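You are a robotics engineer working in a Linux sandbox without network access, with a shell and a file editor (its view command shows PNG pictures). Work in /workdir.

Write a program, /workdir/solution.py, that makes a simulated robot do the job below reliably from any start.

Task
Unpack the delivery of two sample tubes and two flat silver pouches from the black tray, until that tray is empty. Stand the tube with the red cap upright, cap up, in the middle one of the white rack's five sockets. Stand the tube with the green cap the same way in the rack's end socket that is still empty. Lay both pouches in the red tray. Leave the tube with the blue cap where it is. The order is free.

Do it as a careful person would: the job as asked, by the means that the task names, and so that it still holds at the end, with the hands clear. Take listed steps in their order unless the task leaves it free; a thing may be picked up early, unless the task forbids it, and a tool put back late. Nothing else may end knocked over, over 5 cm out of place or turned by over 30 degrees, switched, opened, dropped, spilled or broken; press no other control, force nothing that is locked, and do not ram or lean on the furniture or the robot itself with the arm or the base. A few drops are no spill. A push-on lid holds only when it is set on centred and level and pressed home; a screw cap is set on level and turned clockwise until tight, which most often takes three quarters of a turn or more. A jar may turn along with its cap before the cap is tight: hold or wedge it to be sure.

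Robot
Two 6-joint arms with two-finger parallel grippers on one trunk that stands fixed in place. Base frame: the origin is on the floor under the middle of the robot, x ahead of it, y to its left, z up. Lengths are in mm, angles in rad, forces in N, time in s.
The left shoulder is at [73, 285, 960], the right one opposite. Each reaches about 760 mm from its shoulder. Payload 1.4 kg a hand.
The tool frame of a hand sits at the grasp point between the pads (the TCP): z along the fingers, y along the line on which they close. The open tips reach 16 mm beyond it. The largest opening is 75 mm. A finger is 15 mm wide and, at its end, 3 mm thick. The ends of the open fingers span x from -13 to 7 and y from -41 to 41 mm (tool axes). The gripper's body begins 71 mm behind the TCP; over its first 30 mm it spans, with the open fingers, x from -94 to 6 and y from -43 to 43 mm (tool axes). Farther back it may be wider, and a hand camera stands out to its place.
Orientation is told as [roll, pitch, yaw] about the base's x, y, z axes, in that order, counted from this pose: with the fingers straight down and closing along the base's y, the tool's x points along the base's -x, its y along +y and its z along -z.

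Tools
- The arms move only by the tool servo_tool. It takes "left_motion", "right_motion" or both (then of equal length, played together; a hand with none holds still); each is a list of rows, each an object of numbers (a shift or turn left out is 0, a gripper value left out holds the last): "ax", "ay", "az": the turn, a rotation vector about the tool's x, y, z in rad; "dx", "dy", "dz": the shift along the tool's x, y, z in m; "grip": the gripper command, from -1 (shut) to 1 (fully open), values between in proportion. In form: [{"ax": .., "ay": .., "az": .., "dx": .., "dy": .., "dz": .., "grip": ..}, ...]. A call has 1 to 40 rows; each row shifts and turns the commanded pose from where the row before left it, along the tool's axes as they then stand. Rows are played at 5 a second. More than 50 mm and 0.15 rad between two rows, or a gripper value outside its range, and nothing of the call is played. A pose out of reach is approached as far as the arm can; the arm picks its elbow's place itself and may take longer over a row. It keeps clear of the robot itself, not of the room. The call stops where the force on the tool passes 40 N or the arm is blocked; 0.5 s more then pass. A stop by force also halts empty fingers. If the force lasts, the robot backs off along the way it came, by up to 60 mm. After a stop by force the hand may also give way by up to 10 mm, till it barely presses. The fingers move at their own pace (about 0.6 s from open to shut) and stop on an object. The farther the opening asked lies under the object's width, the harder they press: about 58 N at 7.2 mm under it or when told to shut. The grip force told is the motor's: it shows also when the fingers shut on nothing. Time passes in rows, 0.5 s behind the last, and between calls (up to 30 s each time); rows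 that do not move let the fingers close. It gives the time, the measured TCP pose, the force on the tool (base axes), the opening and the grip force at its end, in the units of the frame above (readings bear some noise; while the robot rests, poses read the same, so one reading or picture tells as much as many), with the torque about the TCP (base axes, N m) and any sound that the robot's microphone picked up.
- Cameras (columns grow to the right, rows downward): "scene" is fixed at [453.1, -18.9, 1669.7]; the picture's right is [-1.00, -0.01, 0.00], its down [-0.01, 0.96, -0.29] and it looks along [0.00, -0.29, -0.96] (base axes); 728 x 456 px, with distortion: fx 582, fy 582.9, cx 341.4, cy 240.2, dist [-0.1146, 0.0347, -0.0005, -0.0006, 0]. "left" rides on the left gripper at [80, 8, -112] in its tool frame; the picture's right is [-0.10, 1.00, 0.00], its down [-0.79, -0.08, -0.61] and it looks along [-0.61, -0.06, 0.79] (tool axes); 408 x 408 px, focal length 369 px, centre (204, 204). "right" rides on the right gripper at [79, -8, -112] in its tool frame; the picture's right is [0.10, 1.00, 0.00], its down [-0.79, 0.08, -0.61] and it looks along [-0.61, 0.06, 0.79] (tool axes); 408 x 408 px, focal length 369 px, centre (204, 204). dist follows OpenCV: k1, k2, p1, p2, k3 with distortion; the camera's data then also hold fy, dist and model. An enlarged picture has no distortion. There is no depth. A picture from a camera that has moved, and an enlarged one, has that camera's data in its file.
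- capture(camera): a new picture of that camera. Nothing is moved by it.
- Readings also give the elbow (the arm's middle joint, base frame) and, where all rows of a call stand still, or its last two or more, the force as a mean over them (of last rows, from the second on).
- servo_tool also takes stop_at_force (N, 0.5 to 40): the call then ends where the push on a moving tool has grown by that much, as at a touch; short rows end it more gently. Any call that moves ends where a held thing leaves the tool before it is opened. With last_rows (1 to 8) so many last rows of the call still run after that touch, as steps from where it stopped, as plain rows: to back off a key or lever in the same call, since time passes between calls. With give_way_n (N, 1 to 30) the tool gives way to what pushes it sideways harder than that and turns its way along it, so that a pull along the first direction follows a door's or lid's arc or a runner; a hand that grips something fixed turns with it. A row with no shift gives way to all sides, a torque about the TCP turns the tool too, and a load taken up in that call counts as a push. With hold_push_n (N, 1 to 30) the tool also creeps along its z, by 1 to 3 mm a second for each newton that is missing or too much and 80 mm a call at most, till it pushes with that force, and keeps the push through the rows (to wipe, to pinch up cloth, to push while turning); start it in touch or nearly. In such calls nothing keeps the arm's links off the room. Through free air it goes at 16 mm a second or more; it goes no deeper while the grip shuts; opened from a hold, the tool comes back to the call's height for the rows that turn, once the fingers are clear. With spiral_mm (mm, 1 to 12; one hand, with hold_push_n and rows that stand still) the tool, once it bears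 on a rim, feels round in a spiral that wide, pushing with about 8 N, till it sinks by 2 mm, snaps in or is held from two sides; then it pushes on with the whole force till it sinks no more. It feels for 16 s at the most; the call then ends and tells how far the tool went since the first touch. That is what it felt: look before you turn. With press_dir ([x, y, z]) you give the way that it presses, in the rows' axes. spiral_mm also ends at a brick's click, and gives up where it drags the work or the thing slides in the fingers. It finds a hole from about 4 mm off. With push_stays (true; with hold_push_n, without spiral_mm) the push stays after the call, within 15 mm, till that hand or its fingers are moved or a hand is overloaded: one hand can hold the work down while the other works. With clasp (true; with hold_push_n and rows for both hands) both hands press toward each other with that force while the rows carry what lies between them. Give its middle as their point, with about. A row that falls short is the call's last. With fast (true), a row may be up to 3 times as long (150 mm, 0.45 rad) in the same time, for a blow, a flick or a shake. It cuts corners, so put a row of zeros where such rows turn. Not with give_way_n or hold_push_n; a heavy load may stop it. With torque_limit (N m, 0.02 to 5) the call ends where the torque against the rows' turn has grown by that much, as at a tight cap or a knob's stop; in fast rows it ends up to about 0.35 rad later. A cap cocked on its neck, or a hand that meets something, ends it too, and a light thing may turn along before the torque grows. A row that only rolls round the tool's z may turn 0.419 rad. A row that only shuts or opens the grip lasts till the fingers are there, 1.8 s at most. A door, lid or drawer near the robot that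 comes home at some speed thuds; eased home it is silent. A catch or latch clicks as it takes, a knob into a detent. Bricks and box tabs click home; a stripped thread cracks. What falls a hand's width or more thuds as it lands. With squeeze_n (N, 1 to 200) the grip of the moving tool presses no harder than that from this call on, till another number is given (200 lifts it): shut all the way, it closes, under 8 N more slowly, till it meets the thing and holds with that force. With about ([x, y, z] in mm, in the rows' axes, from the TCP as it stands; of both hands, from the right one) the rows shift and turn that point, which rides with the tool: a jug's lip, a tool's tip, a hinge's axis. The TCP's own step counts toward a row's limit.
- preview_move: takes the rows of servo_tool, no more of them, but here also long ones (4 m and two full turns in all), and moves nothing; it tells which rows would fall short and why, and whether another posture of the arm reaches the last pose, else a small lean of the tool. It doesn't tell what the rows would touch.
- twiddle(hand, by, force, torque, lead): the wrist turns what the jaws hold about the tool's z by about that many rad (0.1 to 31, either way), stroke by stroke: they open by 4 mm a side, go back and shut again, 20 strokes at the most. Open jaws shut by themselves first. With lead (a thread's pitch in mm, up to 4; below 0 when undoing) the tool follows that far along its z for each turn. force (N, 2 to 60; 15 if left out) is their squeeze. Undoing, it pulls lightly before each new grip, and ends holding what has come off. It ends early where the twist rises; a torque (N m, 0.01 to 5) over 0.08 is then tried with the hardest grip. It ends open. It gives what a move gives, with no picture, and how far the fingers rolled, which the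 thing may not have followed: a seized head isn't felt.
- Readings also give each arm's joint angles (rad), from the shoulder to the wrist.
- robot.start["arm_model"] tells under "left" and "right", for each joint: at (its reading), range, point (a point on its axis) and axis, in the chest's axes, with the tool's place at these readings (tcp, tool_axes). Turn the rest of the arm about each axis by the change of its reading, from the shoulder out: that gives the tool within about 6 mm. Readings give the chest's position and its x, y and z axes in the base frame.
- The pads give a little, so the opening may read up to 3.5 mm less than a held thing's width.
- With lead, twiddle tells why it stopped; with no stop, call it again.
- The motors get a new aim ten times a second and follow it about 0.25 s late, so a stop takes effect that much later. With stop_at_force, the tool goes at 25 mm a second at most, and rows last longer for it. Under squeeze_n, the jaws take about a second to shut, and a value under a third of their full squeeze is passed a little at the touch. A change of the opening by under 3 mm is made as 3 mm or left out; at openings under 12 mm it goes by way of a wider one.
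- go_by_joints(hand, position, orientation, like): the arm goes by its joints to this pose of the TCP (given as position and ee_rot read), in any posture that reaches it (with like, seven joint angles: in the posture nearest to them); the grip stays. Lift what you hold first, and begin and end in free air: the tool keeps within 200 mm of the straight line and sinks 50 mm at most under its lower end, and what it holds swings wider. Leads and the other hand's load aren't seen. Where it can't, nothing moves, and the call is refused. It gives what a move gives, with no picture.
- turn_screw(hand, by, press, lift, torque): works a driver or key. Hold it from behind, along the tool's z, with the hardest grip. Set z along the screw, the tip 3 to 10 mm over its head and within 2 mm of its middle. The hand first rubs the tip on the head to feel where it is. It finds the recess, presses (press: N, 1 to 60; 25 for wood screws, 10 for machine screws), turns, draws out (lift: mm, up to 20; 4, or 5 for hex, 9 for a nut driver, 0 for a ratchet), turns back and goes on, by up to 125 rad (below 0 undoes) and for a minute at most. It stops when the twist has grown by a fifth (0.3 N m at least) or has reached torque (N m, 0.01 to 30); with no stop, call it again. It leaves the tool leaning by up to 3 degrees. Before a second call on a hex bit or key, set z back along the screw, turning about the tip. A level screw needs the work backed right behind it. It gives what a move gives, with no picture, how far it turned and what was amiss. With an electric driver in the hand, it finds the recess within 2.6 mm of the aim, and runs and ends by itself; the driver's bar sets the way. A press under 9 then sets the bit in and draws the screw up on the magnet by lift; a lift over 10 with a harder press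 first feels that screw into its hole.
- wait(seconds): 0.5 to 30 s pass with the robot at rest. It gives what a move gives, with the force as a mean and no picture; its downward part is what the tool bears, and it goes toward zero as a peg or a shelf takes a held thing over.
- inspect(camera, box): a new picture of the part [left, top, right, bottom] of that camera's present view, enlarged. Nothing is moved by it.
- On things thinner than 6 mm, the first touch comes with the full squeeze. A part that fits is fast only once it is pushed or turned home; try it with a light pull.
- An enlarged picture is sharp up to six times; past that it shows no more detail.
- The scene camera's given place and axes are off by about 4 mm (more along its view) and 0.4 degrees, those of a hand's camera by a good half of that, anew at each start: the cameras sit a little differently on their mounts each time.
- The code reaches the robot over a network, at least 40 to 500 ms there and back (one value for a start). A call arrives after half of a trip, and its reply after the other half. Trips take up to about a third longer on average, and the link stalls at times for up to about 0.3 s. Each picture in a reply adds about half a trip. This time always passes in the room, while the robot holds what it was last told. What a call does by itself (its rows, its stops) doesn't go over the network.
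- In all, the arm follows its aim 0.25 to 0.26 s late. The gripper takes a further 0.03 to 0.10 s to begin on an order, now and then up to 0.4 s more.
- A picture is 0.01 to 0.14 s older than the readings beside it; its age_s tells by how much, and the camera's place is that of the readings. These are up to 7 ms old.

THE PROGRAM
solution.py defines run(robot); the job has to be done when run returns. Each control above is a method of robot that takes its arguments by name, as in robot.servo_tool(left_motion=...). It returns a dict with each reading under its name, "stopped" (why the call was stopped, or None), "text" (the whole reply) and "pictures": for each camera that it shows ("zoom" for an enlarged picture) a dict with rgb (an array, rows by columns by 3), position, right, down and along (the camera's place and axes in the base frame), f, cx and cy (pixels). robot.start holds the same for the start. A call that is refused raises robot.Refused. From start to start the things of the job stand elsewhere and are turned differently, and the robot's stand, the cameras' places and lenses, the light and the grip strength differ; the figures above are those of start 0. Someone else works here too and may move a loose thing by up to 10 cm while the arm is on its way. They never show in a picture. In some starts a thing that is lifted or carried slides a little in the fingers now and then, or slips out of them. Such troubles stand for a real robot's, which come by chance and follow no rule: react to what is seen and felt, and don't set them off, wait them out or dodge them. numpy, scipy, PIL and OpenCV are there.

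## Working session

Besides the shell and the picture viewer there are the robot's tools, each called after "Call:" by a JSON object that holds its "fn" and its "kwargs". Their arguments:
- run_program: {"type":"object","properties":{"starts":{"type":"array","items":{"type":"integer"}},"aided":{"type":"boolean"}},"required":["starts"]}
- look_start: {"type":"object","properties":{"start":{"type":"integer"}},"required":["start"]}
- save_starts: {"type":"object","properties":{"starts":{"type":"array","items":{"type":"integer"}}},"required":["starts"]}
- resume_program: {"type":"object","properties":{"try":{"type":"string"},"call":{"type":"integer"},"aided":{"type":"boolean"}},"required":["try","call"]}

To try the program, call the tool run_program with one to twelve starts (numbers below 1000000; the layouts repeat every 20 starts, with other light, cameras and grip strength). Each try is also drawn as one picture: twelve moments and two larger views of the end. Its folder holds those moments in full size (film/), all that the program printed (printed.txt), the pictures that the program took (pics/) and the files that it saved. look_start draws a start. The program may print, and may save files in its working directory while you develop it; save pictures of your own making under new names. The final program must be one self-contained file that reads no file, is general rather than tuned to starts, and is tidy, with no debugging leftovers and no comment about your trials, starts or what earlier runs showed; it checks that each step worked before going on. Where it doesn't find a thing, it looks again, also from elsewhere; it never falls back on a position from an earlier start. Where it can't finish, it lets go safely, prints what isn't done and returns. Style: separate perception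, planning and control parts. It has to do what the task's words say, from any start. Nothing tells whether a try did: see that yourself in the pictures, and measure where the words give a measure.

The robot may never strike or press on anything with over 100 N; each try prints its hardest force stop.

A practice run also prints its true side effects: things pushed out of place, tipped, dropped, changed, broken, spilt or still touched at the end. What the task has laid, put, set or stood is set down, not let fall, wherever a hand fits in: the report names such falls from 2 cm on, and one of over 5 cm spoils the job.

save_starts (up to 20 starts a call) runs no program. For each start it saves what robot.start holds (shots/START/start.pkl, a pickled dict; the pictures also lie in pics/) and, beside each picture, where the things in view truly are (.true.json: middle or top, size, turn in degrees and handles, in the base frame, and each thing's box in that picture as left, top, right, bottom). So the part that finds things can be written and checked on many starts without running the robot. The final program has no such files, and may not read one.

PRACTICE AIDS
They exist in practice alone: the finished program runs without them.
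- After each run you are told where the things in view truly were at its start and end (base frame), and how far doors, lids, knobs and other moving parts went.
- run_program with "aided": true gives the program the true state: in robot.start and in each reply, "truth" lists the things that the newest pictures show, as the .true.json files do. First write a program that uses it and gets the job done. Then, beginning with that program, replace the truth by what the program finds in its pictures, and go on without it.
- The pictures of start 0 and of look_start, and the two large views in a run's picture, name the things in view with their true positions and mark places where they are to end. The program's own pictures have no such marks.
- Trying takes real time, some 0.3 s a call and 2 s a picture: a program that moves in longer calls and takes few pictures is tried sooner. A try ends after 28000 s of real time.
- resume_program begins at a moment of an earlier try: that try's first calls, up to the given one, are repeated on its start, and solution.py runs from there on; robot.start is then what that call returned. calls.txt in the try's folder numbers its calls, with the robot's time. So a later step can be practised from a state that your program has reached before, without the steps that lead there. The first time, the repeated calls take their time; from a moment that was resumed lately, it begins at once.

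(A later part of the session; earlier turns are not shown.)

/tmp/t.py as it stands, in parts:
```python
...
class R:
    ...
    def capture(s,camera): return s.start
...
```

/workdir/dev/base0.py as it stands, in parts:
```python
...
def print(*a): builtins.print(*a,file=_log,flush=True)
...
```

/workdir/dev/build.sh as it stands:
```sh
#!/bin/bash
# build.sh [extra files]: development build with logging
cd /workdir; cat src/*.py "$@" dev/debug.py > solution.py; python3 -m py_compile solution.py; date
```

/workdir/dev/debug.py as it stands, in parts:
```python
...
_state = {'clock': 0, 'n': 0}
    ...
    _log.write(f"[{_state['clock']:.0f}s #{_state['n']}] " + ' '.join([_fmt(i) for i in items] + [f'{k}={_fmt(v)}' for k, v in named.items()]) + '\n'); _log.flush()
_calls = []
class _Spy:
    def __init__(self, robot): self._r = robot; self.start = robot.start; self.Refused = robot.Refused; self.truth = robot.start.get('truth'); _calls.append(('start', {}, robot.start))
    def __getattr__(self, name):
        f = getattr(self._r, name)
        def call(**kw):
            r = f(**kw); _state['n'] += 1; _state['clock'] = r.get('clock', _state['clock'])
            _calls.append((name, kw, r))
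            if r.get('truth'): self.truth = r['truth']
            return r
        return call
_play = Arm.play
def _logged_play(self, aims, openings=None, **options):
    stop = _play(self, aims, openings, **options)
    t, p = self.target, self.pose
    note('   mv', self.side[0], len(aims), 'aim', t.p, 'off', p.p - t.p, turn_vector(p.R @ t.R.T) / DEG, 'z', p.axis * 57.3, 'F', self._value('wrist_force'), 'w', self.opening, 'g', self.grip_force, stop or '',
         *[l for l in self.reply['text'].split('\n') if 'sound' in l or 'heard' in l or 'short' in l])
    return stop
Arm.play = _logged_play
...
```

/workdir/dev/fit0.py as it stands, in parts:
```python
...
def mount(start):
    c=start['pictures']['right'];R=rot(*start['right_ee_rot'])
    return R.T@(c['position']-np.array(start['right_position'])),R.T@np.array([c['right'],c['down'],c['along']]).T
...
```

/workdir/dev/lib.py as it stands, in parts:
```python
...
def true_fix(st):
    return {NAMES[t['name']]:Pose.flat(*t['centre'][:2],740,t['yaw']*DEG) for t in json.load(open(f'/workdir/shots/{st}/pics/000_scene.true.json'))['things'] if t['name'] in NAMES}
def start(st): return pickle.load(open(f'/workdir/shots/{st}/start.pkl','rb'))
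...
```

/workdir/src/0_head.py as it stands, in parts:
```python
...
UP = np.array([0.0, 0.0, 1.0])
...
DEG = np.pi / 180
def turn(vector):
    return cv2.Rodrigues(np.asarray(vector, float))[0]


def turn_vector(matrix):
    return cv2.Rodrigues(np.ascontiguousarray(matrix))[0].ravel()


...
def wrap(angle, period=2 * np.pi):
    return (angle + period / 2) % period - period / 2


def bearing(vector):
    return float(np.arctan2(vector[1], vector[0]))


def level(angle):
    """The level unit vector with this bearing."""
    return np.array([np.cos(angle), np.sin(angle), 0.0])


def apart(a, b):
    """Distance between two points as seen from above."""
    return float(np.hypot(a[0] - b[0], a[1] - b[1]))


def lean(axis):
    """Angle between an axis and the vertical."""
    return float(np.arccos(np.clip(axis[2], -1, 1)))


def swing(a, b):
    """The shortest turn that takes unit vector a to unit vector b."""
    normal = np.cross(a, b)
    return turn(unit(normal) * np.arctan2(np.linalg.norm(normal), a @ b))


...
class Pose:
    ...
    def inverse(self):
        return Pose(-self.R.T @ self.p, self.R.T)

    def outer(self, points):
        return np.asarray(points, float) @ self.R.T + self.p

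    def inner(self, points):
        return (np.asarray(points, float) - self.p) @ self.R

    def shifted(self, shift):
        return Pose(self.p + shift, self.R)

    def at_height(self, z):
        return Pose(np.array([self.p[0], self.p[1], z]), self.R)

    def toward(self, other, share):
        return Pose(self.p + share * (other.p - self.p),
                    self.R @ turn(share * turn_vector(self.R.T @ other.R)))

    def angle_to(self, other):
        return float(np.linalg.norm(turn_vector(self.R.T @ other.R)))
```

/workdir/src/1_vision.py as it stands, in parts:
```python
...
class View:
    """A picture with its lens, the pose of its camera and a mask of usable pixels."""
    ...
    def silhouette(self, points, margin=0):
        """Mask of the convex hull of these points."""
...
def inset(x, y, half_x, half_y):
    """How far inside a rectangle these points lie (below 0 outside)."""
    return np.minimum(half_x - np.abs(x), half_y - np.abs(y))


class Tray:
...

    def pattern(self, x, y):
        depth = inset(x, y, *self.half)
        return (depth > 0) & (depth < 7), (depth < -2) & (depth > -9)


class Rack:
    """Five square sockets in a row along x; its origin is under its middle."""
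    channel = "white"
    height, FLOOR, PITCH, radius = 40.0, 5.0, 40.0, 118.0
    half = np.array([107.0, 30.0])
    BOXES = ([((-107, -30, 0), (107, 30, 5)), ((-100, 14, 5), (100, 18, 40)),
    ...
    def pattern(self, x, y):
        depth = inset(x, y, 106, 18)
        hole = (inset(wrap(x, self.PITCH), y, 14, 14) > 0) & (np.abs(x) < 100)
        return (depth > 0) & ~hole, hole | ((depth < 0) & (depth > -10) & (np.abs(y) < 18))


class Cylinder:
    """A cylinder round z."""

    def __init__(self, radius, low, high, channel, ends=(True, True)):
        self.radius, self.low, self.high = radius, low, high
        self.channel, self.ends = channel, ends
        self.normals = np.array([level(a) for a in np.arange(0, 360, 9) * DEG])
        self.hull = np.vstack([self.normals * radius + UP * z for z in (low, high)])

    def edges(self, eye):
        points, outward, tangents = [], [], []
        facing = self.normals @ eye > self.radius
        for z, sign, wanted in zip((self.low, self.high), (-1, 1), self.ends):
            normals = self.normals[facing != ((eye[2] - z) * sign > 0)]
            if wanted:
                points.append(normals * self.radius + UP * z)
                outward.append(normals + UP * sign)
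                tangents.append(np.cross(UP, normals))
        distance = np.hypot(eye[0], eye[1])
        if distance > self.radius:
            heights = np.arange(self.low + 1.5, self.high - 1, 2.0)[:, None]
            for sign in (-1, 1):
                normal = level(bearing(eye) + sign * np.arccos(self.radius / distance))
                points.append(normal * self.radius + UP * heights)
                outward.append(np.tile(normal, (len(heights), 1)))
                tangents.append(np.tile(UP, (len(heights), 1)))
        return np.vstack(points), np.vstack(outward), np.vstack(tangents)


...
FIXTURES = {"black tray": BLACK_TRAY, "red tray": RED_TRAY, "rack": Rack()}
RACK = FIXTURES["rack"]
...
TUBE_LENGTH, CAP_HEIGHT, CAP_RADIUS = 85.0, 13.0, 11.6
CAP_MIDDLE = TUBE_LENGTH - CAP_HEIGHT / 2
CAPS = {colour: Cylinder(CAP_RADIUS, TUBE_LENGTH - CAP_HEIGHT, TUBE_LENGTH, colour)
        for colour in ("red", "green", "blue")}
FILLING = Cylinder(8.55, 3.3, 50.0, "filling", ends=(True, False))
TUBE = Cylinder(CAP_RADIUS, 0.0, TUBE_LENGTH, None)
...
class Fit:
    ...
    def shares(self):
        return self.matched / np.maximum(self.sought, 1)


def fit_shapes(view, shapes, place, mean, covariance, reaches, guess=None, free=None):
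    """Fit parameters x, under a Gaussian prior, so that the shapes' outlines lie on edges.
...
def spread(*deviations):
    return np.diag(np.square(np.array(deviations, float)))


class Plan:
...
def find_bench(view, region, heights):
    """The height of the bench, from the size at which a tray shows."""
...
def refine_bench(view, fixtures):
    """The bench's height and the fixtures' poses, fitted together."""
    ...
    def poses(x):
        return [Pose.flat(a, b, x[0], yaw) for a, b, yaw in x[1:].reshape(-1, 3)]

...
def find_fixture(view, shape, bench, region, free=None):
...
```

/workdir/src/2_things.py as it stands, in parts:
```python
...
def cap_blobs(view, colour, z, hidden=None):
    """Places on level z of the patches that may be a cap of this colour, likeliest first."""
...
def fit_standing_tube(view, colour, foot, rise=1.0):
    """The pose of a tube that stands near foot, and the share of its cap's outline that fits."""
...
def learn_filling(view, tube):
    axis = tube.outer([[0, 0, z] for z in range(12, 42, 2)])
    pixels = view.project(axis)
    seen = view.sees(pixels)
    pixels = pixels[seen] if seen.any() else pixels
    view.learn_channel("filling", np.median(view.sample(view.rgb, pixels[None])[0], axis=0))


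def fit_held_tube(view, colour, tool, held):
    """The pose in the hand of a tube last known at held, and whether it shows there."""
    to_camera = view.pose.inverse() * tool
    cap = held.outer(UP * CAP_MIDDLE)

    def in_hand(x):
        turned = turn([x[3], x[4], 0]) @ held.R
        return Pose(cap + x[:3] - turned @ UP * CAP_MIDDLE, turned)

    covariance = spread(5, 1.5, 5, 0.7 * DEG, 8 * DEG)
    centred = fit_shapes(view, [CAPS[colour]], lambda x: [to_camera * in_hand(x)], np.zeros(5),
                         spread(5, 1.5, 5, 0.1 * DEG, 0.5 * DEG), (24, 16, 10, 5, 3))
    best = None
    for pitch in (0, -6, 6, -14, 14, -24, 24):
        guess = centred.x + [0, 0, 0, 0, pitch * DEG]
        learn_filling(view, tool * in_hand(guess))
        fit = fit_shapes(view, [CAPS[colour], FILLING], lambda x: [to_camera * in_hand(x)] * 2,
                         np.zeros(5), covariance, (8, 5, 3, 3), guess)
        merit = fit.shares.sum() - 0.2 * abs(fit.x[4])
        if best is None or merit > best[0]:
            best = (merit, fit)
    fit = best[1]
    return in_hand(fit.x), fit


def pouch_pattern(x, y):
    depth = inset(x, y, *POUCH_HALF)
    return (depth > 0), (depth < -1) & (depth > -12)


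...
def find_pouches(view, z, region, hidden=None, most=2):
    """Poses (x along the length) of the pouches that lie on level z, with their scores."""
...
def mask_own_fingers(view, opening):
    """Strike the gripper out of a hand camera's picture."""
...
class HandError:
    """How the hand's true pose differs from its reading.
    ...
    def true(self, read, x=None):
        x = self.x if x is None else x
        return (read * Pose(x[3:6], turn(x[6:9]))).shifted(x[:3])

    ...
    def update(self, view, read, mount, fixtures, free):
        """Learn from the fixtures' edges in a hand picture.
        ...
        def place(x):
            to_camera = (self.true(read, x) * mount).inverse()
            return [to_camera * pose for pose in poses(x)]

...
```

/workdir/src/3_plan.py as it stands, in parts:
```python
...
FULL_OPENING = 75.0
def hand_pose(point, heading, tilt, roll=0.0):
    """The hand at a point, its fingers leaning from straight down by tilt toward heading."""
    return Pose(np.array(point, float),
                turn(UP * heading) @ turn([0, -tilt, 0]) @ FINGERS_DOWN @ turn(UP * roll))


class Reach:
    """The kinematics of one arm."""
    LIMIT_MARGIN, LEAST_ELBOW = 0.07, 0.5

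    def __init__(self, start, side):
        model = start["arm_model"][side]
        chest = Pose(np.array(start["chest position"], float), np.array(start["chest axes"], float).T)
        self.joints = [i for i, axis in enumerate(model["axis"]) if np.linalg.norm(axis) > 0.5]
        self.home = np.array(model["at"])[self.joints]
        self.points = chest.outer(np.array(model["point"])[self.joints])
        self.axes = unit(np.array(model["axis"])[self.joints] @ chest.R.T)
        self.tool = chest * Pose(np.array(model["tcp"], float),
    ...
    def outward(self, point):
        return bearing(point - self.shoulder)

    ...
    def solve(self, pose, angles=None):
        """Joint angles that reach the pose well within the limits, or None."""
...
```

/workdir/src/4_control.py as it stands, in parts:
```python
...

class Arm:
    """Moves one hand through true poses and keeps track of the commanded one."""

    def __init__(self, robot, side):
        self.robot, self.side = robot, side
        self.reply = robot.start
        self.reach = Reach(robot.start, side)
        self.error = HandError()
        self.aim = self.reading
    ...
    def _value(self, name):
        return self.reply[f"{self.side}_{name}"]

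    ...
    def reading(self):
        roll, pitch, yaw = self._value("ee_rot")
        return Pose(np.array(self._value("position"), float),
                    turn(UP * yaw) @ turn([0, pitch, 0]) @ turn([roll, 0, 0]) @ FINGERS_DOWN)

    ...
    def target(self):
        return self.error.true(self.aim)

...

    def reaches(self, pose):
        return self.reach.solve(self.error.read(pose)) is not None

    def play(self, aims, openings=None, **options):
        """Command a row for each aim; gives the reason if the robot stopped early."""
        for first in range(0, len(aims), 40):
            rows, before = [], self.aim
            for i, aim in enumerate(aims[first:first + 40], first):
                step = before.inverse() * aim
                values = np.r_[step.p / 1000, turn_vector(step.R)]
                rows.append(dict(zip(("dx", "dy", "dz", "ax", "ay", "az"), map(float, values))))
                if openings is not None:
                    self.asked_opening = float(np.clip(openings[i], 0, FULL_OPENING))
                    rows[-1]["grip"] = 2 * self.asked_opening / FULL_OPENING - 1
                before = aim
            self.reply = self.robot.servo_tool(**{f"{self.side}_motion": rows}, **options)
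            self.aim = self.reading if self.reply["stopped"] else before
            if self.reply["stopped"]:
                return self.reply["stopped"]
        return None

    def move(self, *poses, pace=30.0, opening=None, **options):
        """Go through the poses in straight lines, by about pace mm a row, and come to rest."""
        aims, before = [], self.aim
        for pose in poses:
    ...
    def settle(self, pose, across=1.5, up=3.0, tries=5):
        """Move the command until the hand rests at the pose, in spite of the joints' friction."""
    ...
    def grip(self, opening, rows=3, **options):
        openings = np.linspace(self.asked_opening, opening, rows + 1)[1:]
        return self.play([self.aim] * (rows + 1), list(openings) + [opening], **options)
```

View /tmp/m.png

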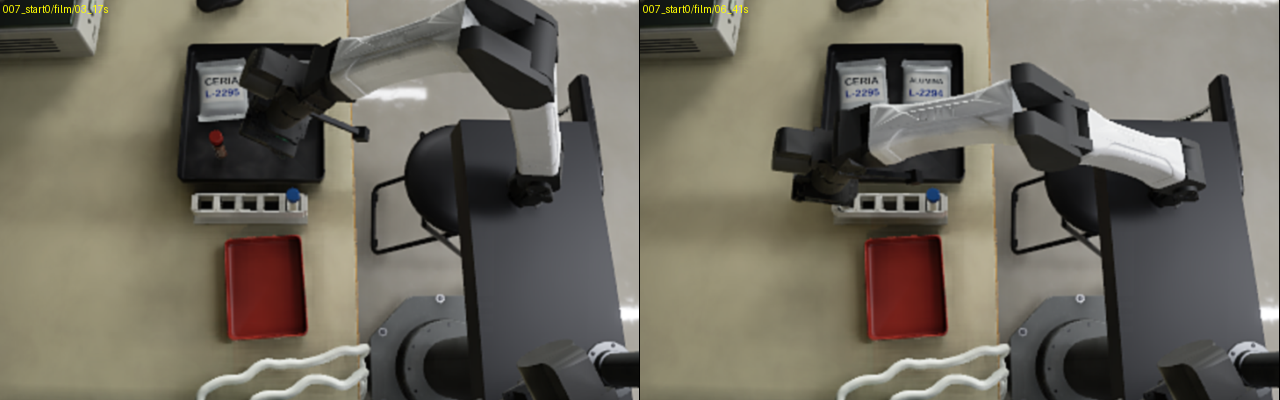

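```bash
cd /workdir && python3 - <<'E'
import re
p='src/1_vision.py'; s=open(p).read()
s=s.replace('''    def __init__(self, radius, low, high, channel, ends=(True, True)):
        self.radius, self.low, self.high = radius, low, high
        self.channel, self.ends = channel, ends''','''    def __init__(self, radius, low, high, channel, ends=(True, True), sides=True):
        self.radius, self.low, self.high = radius, low, high
        self.channel, self.ends, self.sides = channel, ends, sides''')
s=s.replace('''        points, outward, tangents = [], [], []
        facing''','''        points, outward, tangents = ([np.zeros((0, 3))] for _ in range(3))
        facing''')
s=s.replace("        if distance > self.radius:\n","        if self.sides and distance > self.radius:\n")
s=s.replace('''FILLING = Cylinder(8.55, 3.3, 50.0, "filling", ends=(True, False))''','''FILLING_SIDES = Cylinder(8.55, 3.3, 48.0, "filling", ends=(False, False))
FILLING_END = Cylinder(8.55, 3.3, 48.0, "filling", ends=(True, False), sides=False)''')
s=s.replace('''    def pattern(self, x, y):
        depth = inset(x, y, *self.half)
        return (depth > 0) & (depth < 7), (depth < -2) & (depth > -9)
''','''    def pattern(self, x, y):
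        depth = inset(x, y, *self.half)
        return (depth > 0) & (depth < 7), (depth < -2) & (depth > -9)

    def distance(self, points):
        """Distance of points from the walls."""
        x, y, z = points.T
        return np.hypot(np.maximum(np.abs(inset(x, y, *self.half) - 2.5) - 2.5, 0),
                        np.maximum(z - self.height, 0))
''')
s=s.replace('''(depth > -10) & (np.abs(y) < 18))
''','''(depth > -10) & (np.abs(y) < 18))

    def distance(self, points):
        return np.min([np.linalg.norm(np.maximum(np.abs(points) - corner, 0), axis=1)
                       for corner in ((107, 30, 5), (106, 18, 40))], axis=0)
''')
open(p,'w').write(s)

p='src/2_things.py'; s=open(p).read()
a=s.index('def fit_held_tube'); b=s.index('def pouch_pattern')
s=s[:a]+'''def fit_held_tube(view, colour, tool, held, loose=False):
    """The pose in the hand of a tube last known at held; None if its cap isn't there.

    Unless loose, the last pose is kept where the picture doesn't speak against it.
    """
    to_camera = view.pose.inverse() * tool
    cap = held.outer(UP * CAP_MIDDLE)
    across = np.cross([0, 1, 0], held.axis)

    def in_hand(x):
        turned = turn(x[3] * across + [0, x[4], 0]) @ held.R
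        middle = cap + x[0] * across + [0, x[1], 0] + x[2] * held.axis
        return Pose(middle - turned @ UP * CAP_MIDDLE, turned)

    def attempt(shapes, covariance, reaches, guess):
        learn_filling(view, tool * in_hand(guess))
        return fit_shapes(view, shapes, lambda x: [to_camera * in_hand(x)] * len(shapes),
                          np.zeros(5), covariance, reaches, guess)

    whole = [CAPS[colour], FILLING_SIDES, FILLING_END]
    same = attempt(whole, spread(0.05, 0.05, 0.05, 0.03 * DEG, 0.03 * DEG), (3,), np.zeros(5))
    if not loose and same.shares[0] > 0.75 and same.shares[2] > 0.6:
        return held
    centred = attempt(whole[:1], spread(0.4, 1.5, 6, 0.1 * DEG, 0.1 * DEG), (24, 16, 10, 5, 3), np.zeros(5))
    if centred.shares[0] < 0.5:
        note("cap lost", shares=centred.shares, x=centred.x)
        return None
    fits = [attempt(whole, spread(0.4, 1.5, 6, 2 * DEG, 10 * DEG), (8, 5, 3, 3),
                    centred.x + [0, 0, 0, 0, pitch * DEG]) for pitch in (0, -5, 5, -10, 10, -16, 16, -24, 24)]
    best = max(fits, key=lambda fit: fit.shares.sum() - 0.5 * abs(fit.x[4]))
    note("refit", same=same.shares, best=best.shares, x=best.x[:3], r=best.x[3:] / DEG)
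    if best.shares[2] > max(0.6, same.shares[2] + (-0.1 if loose else 0.3)):
        return in_hand(best.x)
    return held if same.shares[0] > 0.75 else in_hand(centred.x)


'''+s[b:]
open(p,'w').write(s)

p='src/3_plan.py'; s=open(p).read()
s=s.replace('''    LIMIT_MARGIN, LEAST_ELBOW = 0.07, 0.5
''','''    LIMIT_MARGIN, LEAST_ELBOW, EASY_ELBOW = 0.07, 0.45, 0.8
''')
s=s.rstrip()+'''

    def comfortable(self, pose):
        """Whether the pose is reached with room to spare for corrections."""
        angles = self.solve(pose)
        return (angles is not None and angles[2] > self.EASY_ELBOW
                and np.minimum(angles - self.limits[:, 0], self.limits[:, 1] - angles).min() > 0.06)


def hand_spheres(opening):
    """Balls (x, y, z, radius in the tool's frame) that together cover the hand."""
    finger = [(-8, 2, 13, 3), (2, 2, 13, 3), (-3, 2, 1, 8), (-6, 4, -14, 10), (-12, 6, -32, 14),
              (-24, 6, -52, 20)]
    fingers = [(x, side * (opening / 2 + y), z, radius) for x, y, z, radius in finger for side in (-1, 1)]
    body = [(x, y, -90, 22) for x in (-76, -44, -12) for y in (-34, 0, 34)]
    camera_and_wrist = [(84, -8, -120, 26), (45, -4, -125, 16), (-44, 0, -135, 40), (-60, 0, -180, 55),
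                        (-44, 0, -240, 45)]
    return np.array(fingers + body + camera_and_wrist, float)


def tube_spheres(tube):
    return np.array([[*tube.outer(UP * z), CAP_RADIUS] for z in np.linspace(10, TUBE_LENGTH - 8, 7)])


class Room:
    """What the hand and its load have to keep clear of."""

    def __init__(self, bench, fixtures, tubes):
        self.bench, self.fixtures = bench, fixtures
        self.balls = np.vstack([np.zeros((0, 4))] + [tube_spheres(tube) for tube in tubes])

    def gap(self, pose, spheres):
        """The least distance between anything and balls that ride with this pose."""
        centres = pose.outer(spheres[:, :3])
        distances = [centres[:, 2] - self.bench]
        distances += [FIXTURES[name].distance(at.inner(centres)) for name, at in self.fixtures.items()]
        distances += [np.linalg.norm(centres - ball[:3], axis=1) - ball[3] for ball in self.balls]
        return float((np.min(distances, axis=0) - spheres[:, 3]).min())

    def way_gap(self, poses, spheres):
        gaps = []
        for a, b in zip(poses, poses[1:]):
            steps = 2 + int(np.linalg.norm(b.p - a.p) / 10 + a.angle_to(b) / 0.08)
            gaps += [self.gap(a.toward(b, share), spheres) for share in np.linspace(0, 1, steps)]
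        return min(gaps)


HEADING_OFFSETS = np.array([0, -12, 12, -25, 25, -40, 40, -55, 55, -75, 75]) * DEG
TUBE_OPENING, CAP_DEPTH, HOVER = 50.0, 6.0, 8.0


def hand_on_tube(foot, heading, tilt):
    """The hand round the cap of an upright tube."""
    hand = hand_pose(foot + UP * CAP_MIDDLE, heading, tilt)
    return hand.shifted(hand.axis * CAP_DEPTH)


def hand_for_upright(held, foot, heading):
    """The hand that holds its tube upright with the foot at this place."""
    hand = hand_pose(foot, heading, 0.0)
    turned = swing(hand.R @ held.axis, UP) @ hand.R
    return Pose(foot - turned @ held.p, turned)


class Planner:
    """Chooses hand poses that the arm reaches and that touch nothing else."""

    def __init__(self, reach, error):
        self.reach, self.error = reach, error

    def reaches(self, *poses):
        return all(self.reach.comfortable(self.error.read(pose)) for pose in poses)

    def upright_heading(self, room, hand_at, foot, rise):
        """A heading with which hand_at(foot, heading) can come down from rise above, or None."""
        for least_gap in (10, 3):
            for heading in self.reach.outward(foot) + HEADING_OFFSETS:
                hand = hand_at(foot, heading)
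                above = hand.shifted(UP * rise)
                if (room.way_gap([above, hand], hand_spheres(TUBE_OPENING)) > least_gap
                        and self.reaches(above, hand)):
                    return heading
        return None

    def tube_grasp(self, room, foot, goal):
        """Heading and tilt with which a standing tube can be taken and stood at goal."""
        for tilt in np.arange(16, 47, 3) * DEG:
            def hand_at(place, heading):
                return hand_on_tube(place, heading, tilt)
            if self.upright_heading(room, hand_at, goal, 55) is not None:
                heading = self.upright_heading(room, hand_at, foot, 55)
                if heading is not None:
                    return heading, tilt
        return None

    @staticmethod
    def way_over(room, start, end, spheres):
        """Waypoints from start to end that rise as far as needed to keep clear."""
        height = max(start.p[2], end.p[2])
        needed = min(room.gap(start, spheres), room.gap(end, spheres), 14) - 2
        if room.way_gap([start, end], spheres) >= needed:
            return [end]
        for rise in range(0, 130, 15):
            over = [start.at_height(height + rise), end.at_height(height + rise)]
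            if room.way_gap(over, spheres) >= 12:
                break
        return over + [end]


'''
open(p,'w').write(s)

p='src/4_control.py'; s=open(p).read()
s=s.replace('''class Arm:''','''class Trouble(Exception):
    """A step didn't work out."""


class Arm:''')
s=s.replace('''    def reaches(self, pose):
        return self.reach.solve(self.error.read(pose)) is not None

''','')
s=s.replace('''            self.aim = self.reading if self.reply["stopped"] else before
            if self.reply["stopped"]:
                return self.reply["stopped"]
        return None
''','''            self.aim = self.reading if self.reply["stopped"] else before
            if self.reply["stopped"]:
                return self.reply["stopped"]
            if "out of reach" in self.reply["text"]:
                self.aim = self.reading
                return "out of reach"
        return None
''')
open(p,'w').write(s)
E
cat > src/5_job.py <<'E'
# ----------------------------------------------------------------------------
# The job
# ----------------------------------------------------------------------------

def note(*items, **named):
    pass


class Lookout:
    """Takes the pictures and keeps the places of the things."""

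    def __init__(self, robot, arm):
        self.robot, self.arm = robot, arm
        self.mount = arm.reading.inverse() * View(robot.start["pictures"][arm.side]).pose
        x, y, z = arm.reach.shoulder
        self.region = (x + 200, y - 600), (x + 820, y + 450)
        self.heights = z + np.arange(-300, -40, 30)
        self.bench, self.fixtures, self.tubes, self.pouches = None, {}, {}, []

    def scene(self):
        return View(self.robot.capture(camera="scene")["pictures"]["scene"])

    def room(self, without=None):
        return Room(self.bench, self.fixtures, [t for c, t in self.tubes.items() if c != without])

    def floor_under(self, point):
        for name, pose in self.fixtures.items():
            if inset(*pose.inner(point)[:2], *FIXTURES[name].half) > 0:
                return self.bench + FIXTURES[name].FLOOR
        return self.bench

    def socket(self, number):
        """The middle of a socket's floor, counted from the middle one away from the blue tube."""
        rack = self.fixtures["rack"]
        side = -np.sign(rack.inner(self.tubes["blue"].p)[0])
        return rack.outer([side * number * RACK.PITCH, 0, RACK.FLOOR])

    def covered(self, view, names, margin=3):
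        mask = np.zeros(view.usable.shape, bool)
        for name in names:
            if name in self.fixtures:
                mask |= view.silhouette(self.fixtures[name].outer(FIXTURES[name].hull), margin)
        return mask

    def survey(self):
        view = self.scene()
        first = self.bench is None
        if first:
            self.bench = find_bench(view, self.region, self.heights)
        found = {n: find_fixture(view, s, self.bench, self.region) for n, s in FIXTURES.items()}
        self.fixtures = {n: pose for n, pose in found.items() if pose}
        if first:
            self.bench, self.fixtures = refine_bench(view, self.fixtures)
        self.tubes = {}
        for colour in CAPS:
            tube = self.standing_tube(view, colour)
            if tube:
                self.tubes[colour] = tube
        self.pouches = find_pouches(view, self.bench + 12, self.region, self.covered(view, ["rack"]))
        note("survey", bench=self.bench, fixtures=self.fixtures)
        note("      ", tubes={c: t.p for c, t in self.tubes.items()}, pouches=self.pouches)

    def standing_tube(self, view, colour):
        hidden = self.covered(view, ["red tray"]) if colour == "red" else None
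        for cap in cap_blobs(view, colour, self.bench + 4 + CAP_MIDDLE, hidden)[:3]:
            tube, share = fit_standing_tube(view, colour, np.r_[cap[:2], self.floor_under(cap)])
            note("   cap", colour, tube=tube.p, share=share)
            if share > 0.6:
                return tube
        return None

    def glance(self, carried=None):
        """A hand picture, with its camera's pose corrected by the fixtures that it shows."""
        view = View(self.robot.capture(camera=self.arm.side)["pictures"][self.arm.side])
        mask_own_fingers(view, self.arm.opening)
        read = view.pose * self.mount.inverse()
        view.pose = self.arm.error.true(read) * self.mount
        clear = np.ones(view.usable.shape, bool)
        for tube in self.tubes.values():
            clear &= ~view.silhouette(tube.outer(TUBE.hull), 4)
        if carried is not None:
            clear &= ~view.silhouette((self.arm.error.true(read) * carried).outer(TUBE.hull), 4)
        free = {n: clear if n == "rack" else clear & ~self.covered(view, ["rack"]) for n in self.fixtures}
        good, seen = self.arm.error.update(view, read, self.mount, self.fixtures, free)
        view.pose = self.arm.error.true(read) * self.mount
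        note("glance", good=good, x=self.arm.error.x[:6], r=self.arm.error.x[6:] / DEG,
             seen={n: (round(s[1], 2), int(s[2])) for n, s in seen.items()})
        return view, self.arm.error.true(read), seen


class Job:
    SOCKETS = {"green": 2, "red": 0}

    def __init__(self, robot):
        self.robot = robot
        self.arm, self.idle = Arm(robot, "right"), Arm(robot, "left")
        self.lookout = Lookout(robot, self.arm)
        self.planner = Planner(self.arm.reach, self.arm.error)

    def folded(self, arm, heading, radius, rise):
        return hand_pose(arm.reach.shoulder + level(heading) * radius + UP * rise, heading, 8 * DEG)

    def go(self, *poses, **options):
        stop = self.arm.move(*poses, **options)
        if stop:
            raise Trouble(stop)

    def travel(self, goal, load=None, **options):
        spheres = hand_spheres(self.arm.asked_opening)
        if load is not None:
            spheres = np.vstack([spheres, load])
        self.go(*self.planner.way_over(self.lookout.room(), self.arm.target, goal, spheres), **options)

    def park(self):
        pose = self.folded(self.arm, -50 * DEG, 225, 70)
        if self.lookout.bench is None:
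            self.go(pose, pace=34, opening=FULL_OPENING)
        else:
            self.travel(pose, pace=34, opening=FULL_OPENING)

    def prepare(self):
        if self.idle.pose.p[1] < 150:
            self.idle.move(self.folded(self.idle, -65 * DEG, 240, 90))
        self.park()
        self.lookout.survey()
        rack = self.lookout.fixtures["rack"]
        heading = self.arm.reach.outward(rack.p)
        self.go(hand_pose(rack.p - level(heading) * 90 + UP * 180, heading, 12 * DEG))
        self.lookout.glance()

    def see_standing(self, colour):
        view, tool, _ = self.lookout.glance()
        tube = self.lookout.standing_tube(view, colour)
        if tube is None:
            raise Trouble(f"the {colour} tube isn't where it stood")
        shift = apart(tube.p, self.lookout.tubes[colour].p)
        self.lookout.tubes[colour] = tube
        if shift > 12:
            raise Trouble(f"the {colour} tube has been moved")
        return tube

    def take_tube(self, colour, goal):
        arm, lookout = self.arm, self.lookout
        tube = lookout.tubes[colour]
        plan = self.planner.tube_grasp(lookout.room(without=colour), tube.p, goal)
        if plan is None:
            raise Trouble(f"no way to grip the {colour} tube")
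        heading, tilt = plan
        note("plan", heading=heading / DEG, tilt=tilt / DEG)
        self.travel(hand_on_tube(tube.p + UP * 50 - level(heading) * 25, heading, tilt), opening=FULL_OPENING)
        grasp = hand_on_tube(self.see_standing(colour).p, heading, tilt)
        self.go(grasp.shifted(UP * 25), grasp.shifted(-UP * 3), pace=15, opening=TUBE_OPENING)
        grasp = hand_on_tube(self.see_standing(colour).p, heading, tilt)
        arm.settle(grasp, across=1.5, up=2.5)
        tube = lookout.tubes.pop(colour)
        held = arm.pose.inverse() * tube
        note("held", held=held)
        arm.grip(0, squeeze_n=25)
        if not 16 < arm.opening < 26:
            raise Trouble(f"the fingers missed the {colour} tube")
        self.go(arm.target.shifted(UP * 16), pace=8)
        return self.see_held(colour, held, loose=True)[0]

    def see_held(self, colour, held, loose=False):
        view, tool, seen = self.lookout.glance(held)
        held = fit_held_tube(view, colour, tool, held, loose) if self.arm.opening > 15 else None
        if held is None:
            raise Trouble(f"the {colour} tube has slipped out")
        note("held", held=held)
        return held, seen

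    def insert_tube(self, colour, held):
        arm, lookout = self.arm, self.lookout
        depth = RACK.height - RACK.FLOOR
        socket = lookout.socket(self.SOCKETS[colour])
        heading = self.planner.upright_heading(
            lookout.room(), lambda foot, h: hand_for_upright(held, foot, h), socket, 55)
        if heading is None:
            raise Trouble("no way to the socket")
        aside = level(heading + np.sign(wrap(bearing(arm.pose.p - socket) - heading)) * 145 * DEG) * 45
        rise = socket[2] + depth + 20 - (arm.target * held).p[2]
        self.go(arm.target.shifted(UP * rise), pace=15)
        self.travel(hand_for_upright(held, socket + UP * (depth + 20) + aside, heading), tube_spheres(held), pace=22)
        for attempt in range(6):
            held, seen = self.see_held(colour, held)
            rack, share, count = seen["rack"]
            if share < 0.55:
                raise Trouble("the rack isn't where it stood")
            lookout.fixtures["rack"] = rack
            socket = lookout.socket(self.SOCKETS[colour])
            hover = hand_for_upright(held, socket + UP * (depth + HOVER), heading)
            if apart((arm.pose * held).p, socket) > 4:
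                self.go(hover.shifted(UP * 12), hover.shifted(-UP * 3), pace=12)
                arm.settle(hover, across=1.5, up=4)
                continue
            arm.settle(hover, across=0.9, up=4)
            note("over", miss=(arm.pose * held).p - socket)
            height = arm.pose.p[2]
            self.go(arm.target.shifted(-UP * (HOVER + 16)), pace=6)
            note("in", miss=(arm.pose * held).p - socket)
            if (arm.pose * held).p[2] < socket[2] + depth - 6:
                break
            self.go(hover.shifted(UP * 16), pace=8)
        else:
            raise Trouble("the tube won't go into its socket")
        self.go(arm.target.shifted(-UP * ((arm.pose * held).p[2] - socket[2] + 2)), pace=8)
        note("down", miss=(arm.pose * held).p - socket)
        lookout.glance(held)
        arm.grip(TUBE_OPENING - 5, rows=4)
        self.go(arm.target.shifted(UP * 30), arm.target.shifted(UP * 60 - level(heading) * 15), pace=20)
        lookout.tubes[colour] = Pose(socket)
        self.see_standing(colour)

    def run(self):
        self.prepare()
        for colour, number in self.SOCKETS.items():
            try:
                self.insert_tube(colour, self.take_tube(colour, self.lookout.socket(number)))
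            except Trouble as trouble:
                note("TROUBLE", trouble)
                print(trouble)
                self.lookout.scene()
                return
        self.park()
        self.lookout.survey()


def run(robot):
    Job(robot).run()


E
dev/build.sh; python3 - <<'E'
exec(open('/workdir/dev/lib.py').read())
for st in (0,2,6,9,10,12,14):
    f=true_fix(st); S=start(st); pl=Planner(Reach(S,'right'),HandError())
    bt=f['black tray'].p; rk=f['rack'].p
    tubes={'green':Pose(bt+[-60,90,4]),'red':Pose(bt+[60,90,4]),'blue':Pose(rk+[-80,0,5])}
    t=time.time()
    for c,n in (('green',80),('red',0)):
        r=pl.tube_grasp(Room(740,f,[v for k,v in tubes.items() if k!=c]),tubes[c].p,rk+[n,0,5]); print(st,c,np.array(r)/DEG,end=' ')
    print(time.time()-t)
E
```

```text
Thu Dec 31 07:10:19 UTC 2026
0 green [-14.66  28.  ] 0 red [-11.5  25. ] 1.0357840061187744
2 green [-16.55  16.  ] 2 red [-12.64  16.  ] 0.013780832290649414
6 green [-23.39  16.  ] 6 red [-18.09  19.  ] 0.06716275215148926
9 green [-8.12 28.  ] 9 red [-6.33 25.  ] 0.9781167507171631
10 green [-23.37  16.  ] 10 red [-18.07  19.  ] 0.06449675559997559
12 green [-14.68  28.  ] 12 red [-11.52  25.  ] 0.9822952747344971
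14 green [-23.35  16.  ] 14 red [-18.06  19.  ] 0.06860780715942383
```

```bash
cd /workdir && python3 - <<'E'
p='dev/debug.py'; s=open(p).read()
s=s.replace("            if r.get('truth'): self.truth = r['truth']\n","""            if r.get('truth'):
                self.truth = r['truth']
                if name == 'capture': _changes(r['truth'])
""")
s=s.replace("_calls = []\n","""_calls = []
_known = []
def _changes(truth):
    for t in truth:
        if 'centre' not in t or not any(k in t['name'] for k in ('suspension', 'pouch', 'tray', 'rack')) or 'socket' in t['name']: continue
        key = np.r_[t['centre'], t.get('tilt', 0) or 0]
        if not any(n == t['name'] and np.abs(key - k).max() < 2.5 for n, k in _known):
            _known.append((t['name'], key))
            if _state['n'] > 3: note('      TRUE', t['name'], t['centre'], 'size', t.get('size'), 'yaw', t.get('yaw'), 'tilt', t.get('tilt'), t.get('foot_top_z'))
""")
s=s.replace("*[l for l in self.reply['text'].split('\\n') if 'sound' in l or 'heard' in l or 'short' in l])","*[l[:90] for l in self.reply['text'].split('\\n') if 'sound' in l or 'heard' in l])")
s=s.replace("turn_vector(p.R @ t.R.T) / DEG, 'z', p.axis * 57.3, 'F'","'tilt', lean(-p.axis) / DEG, 'F'").replace("self._value('wrist_force'), 'w'","np.array(self._value('wrist_force')), 'w'")
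open(p,'w').write(s)
E
dev/build.sh
```

```text
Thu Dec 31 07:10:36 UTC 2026
```

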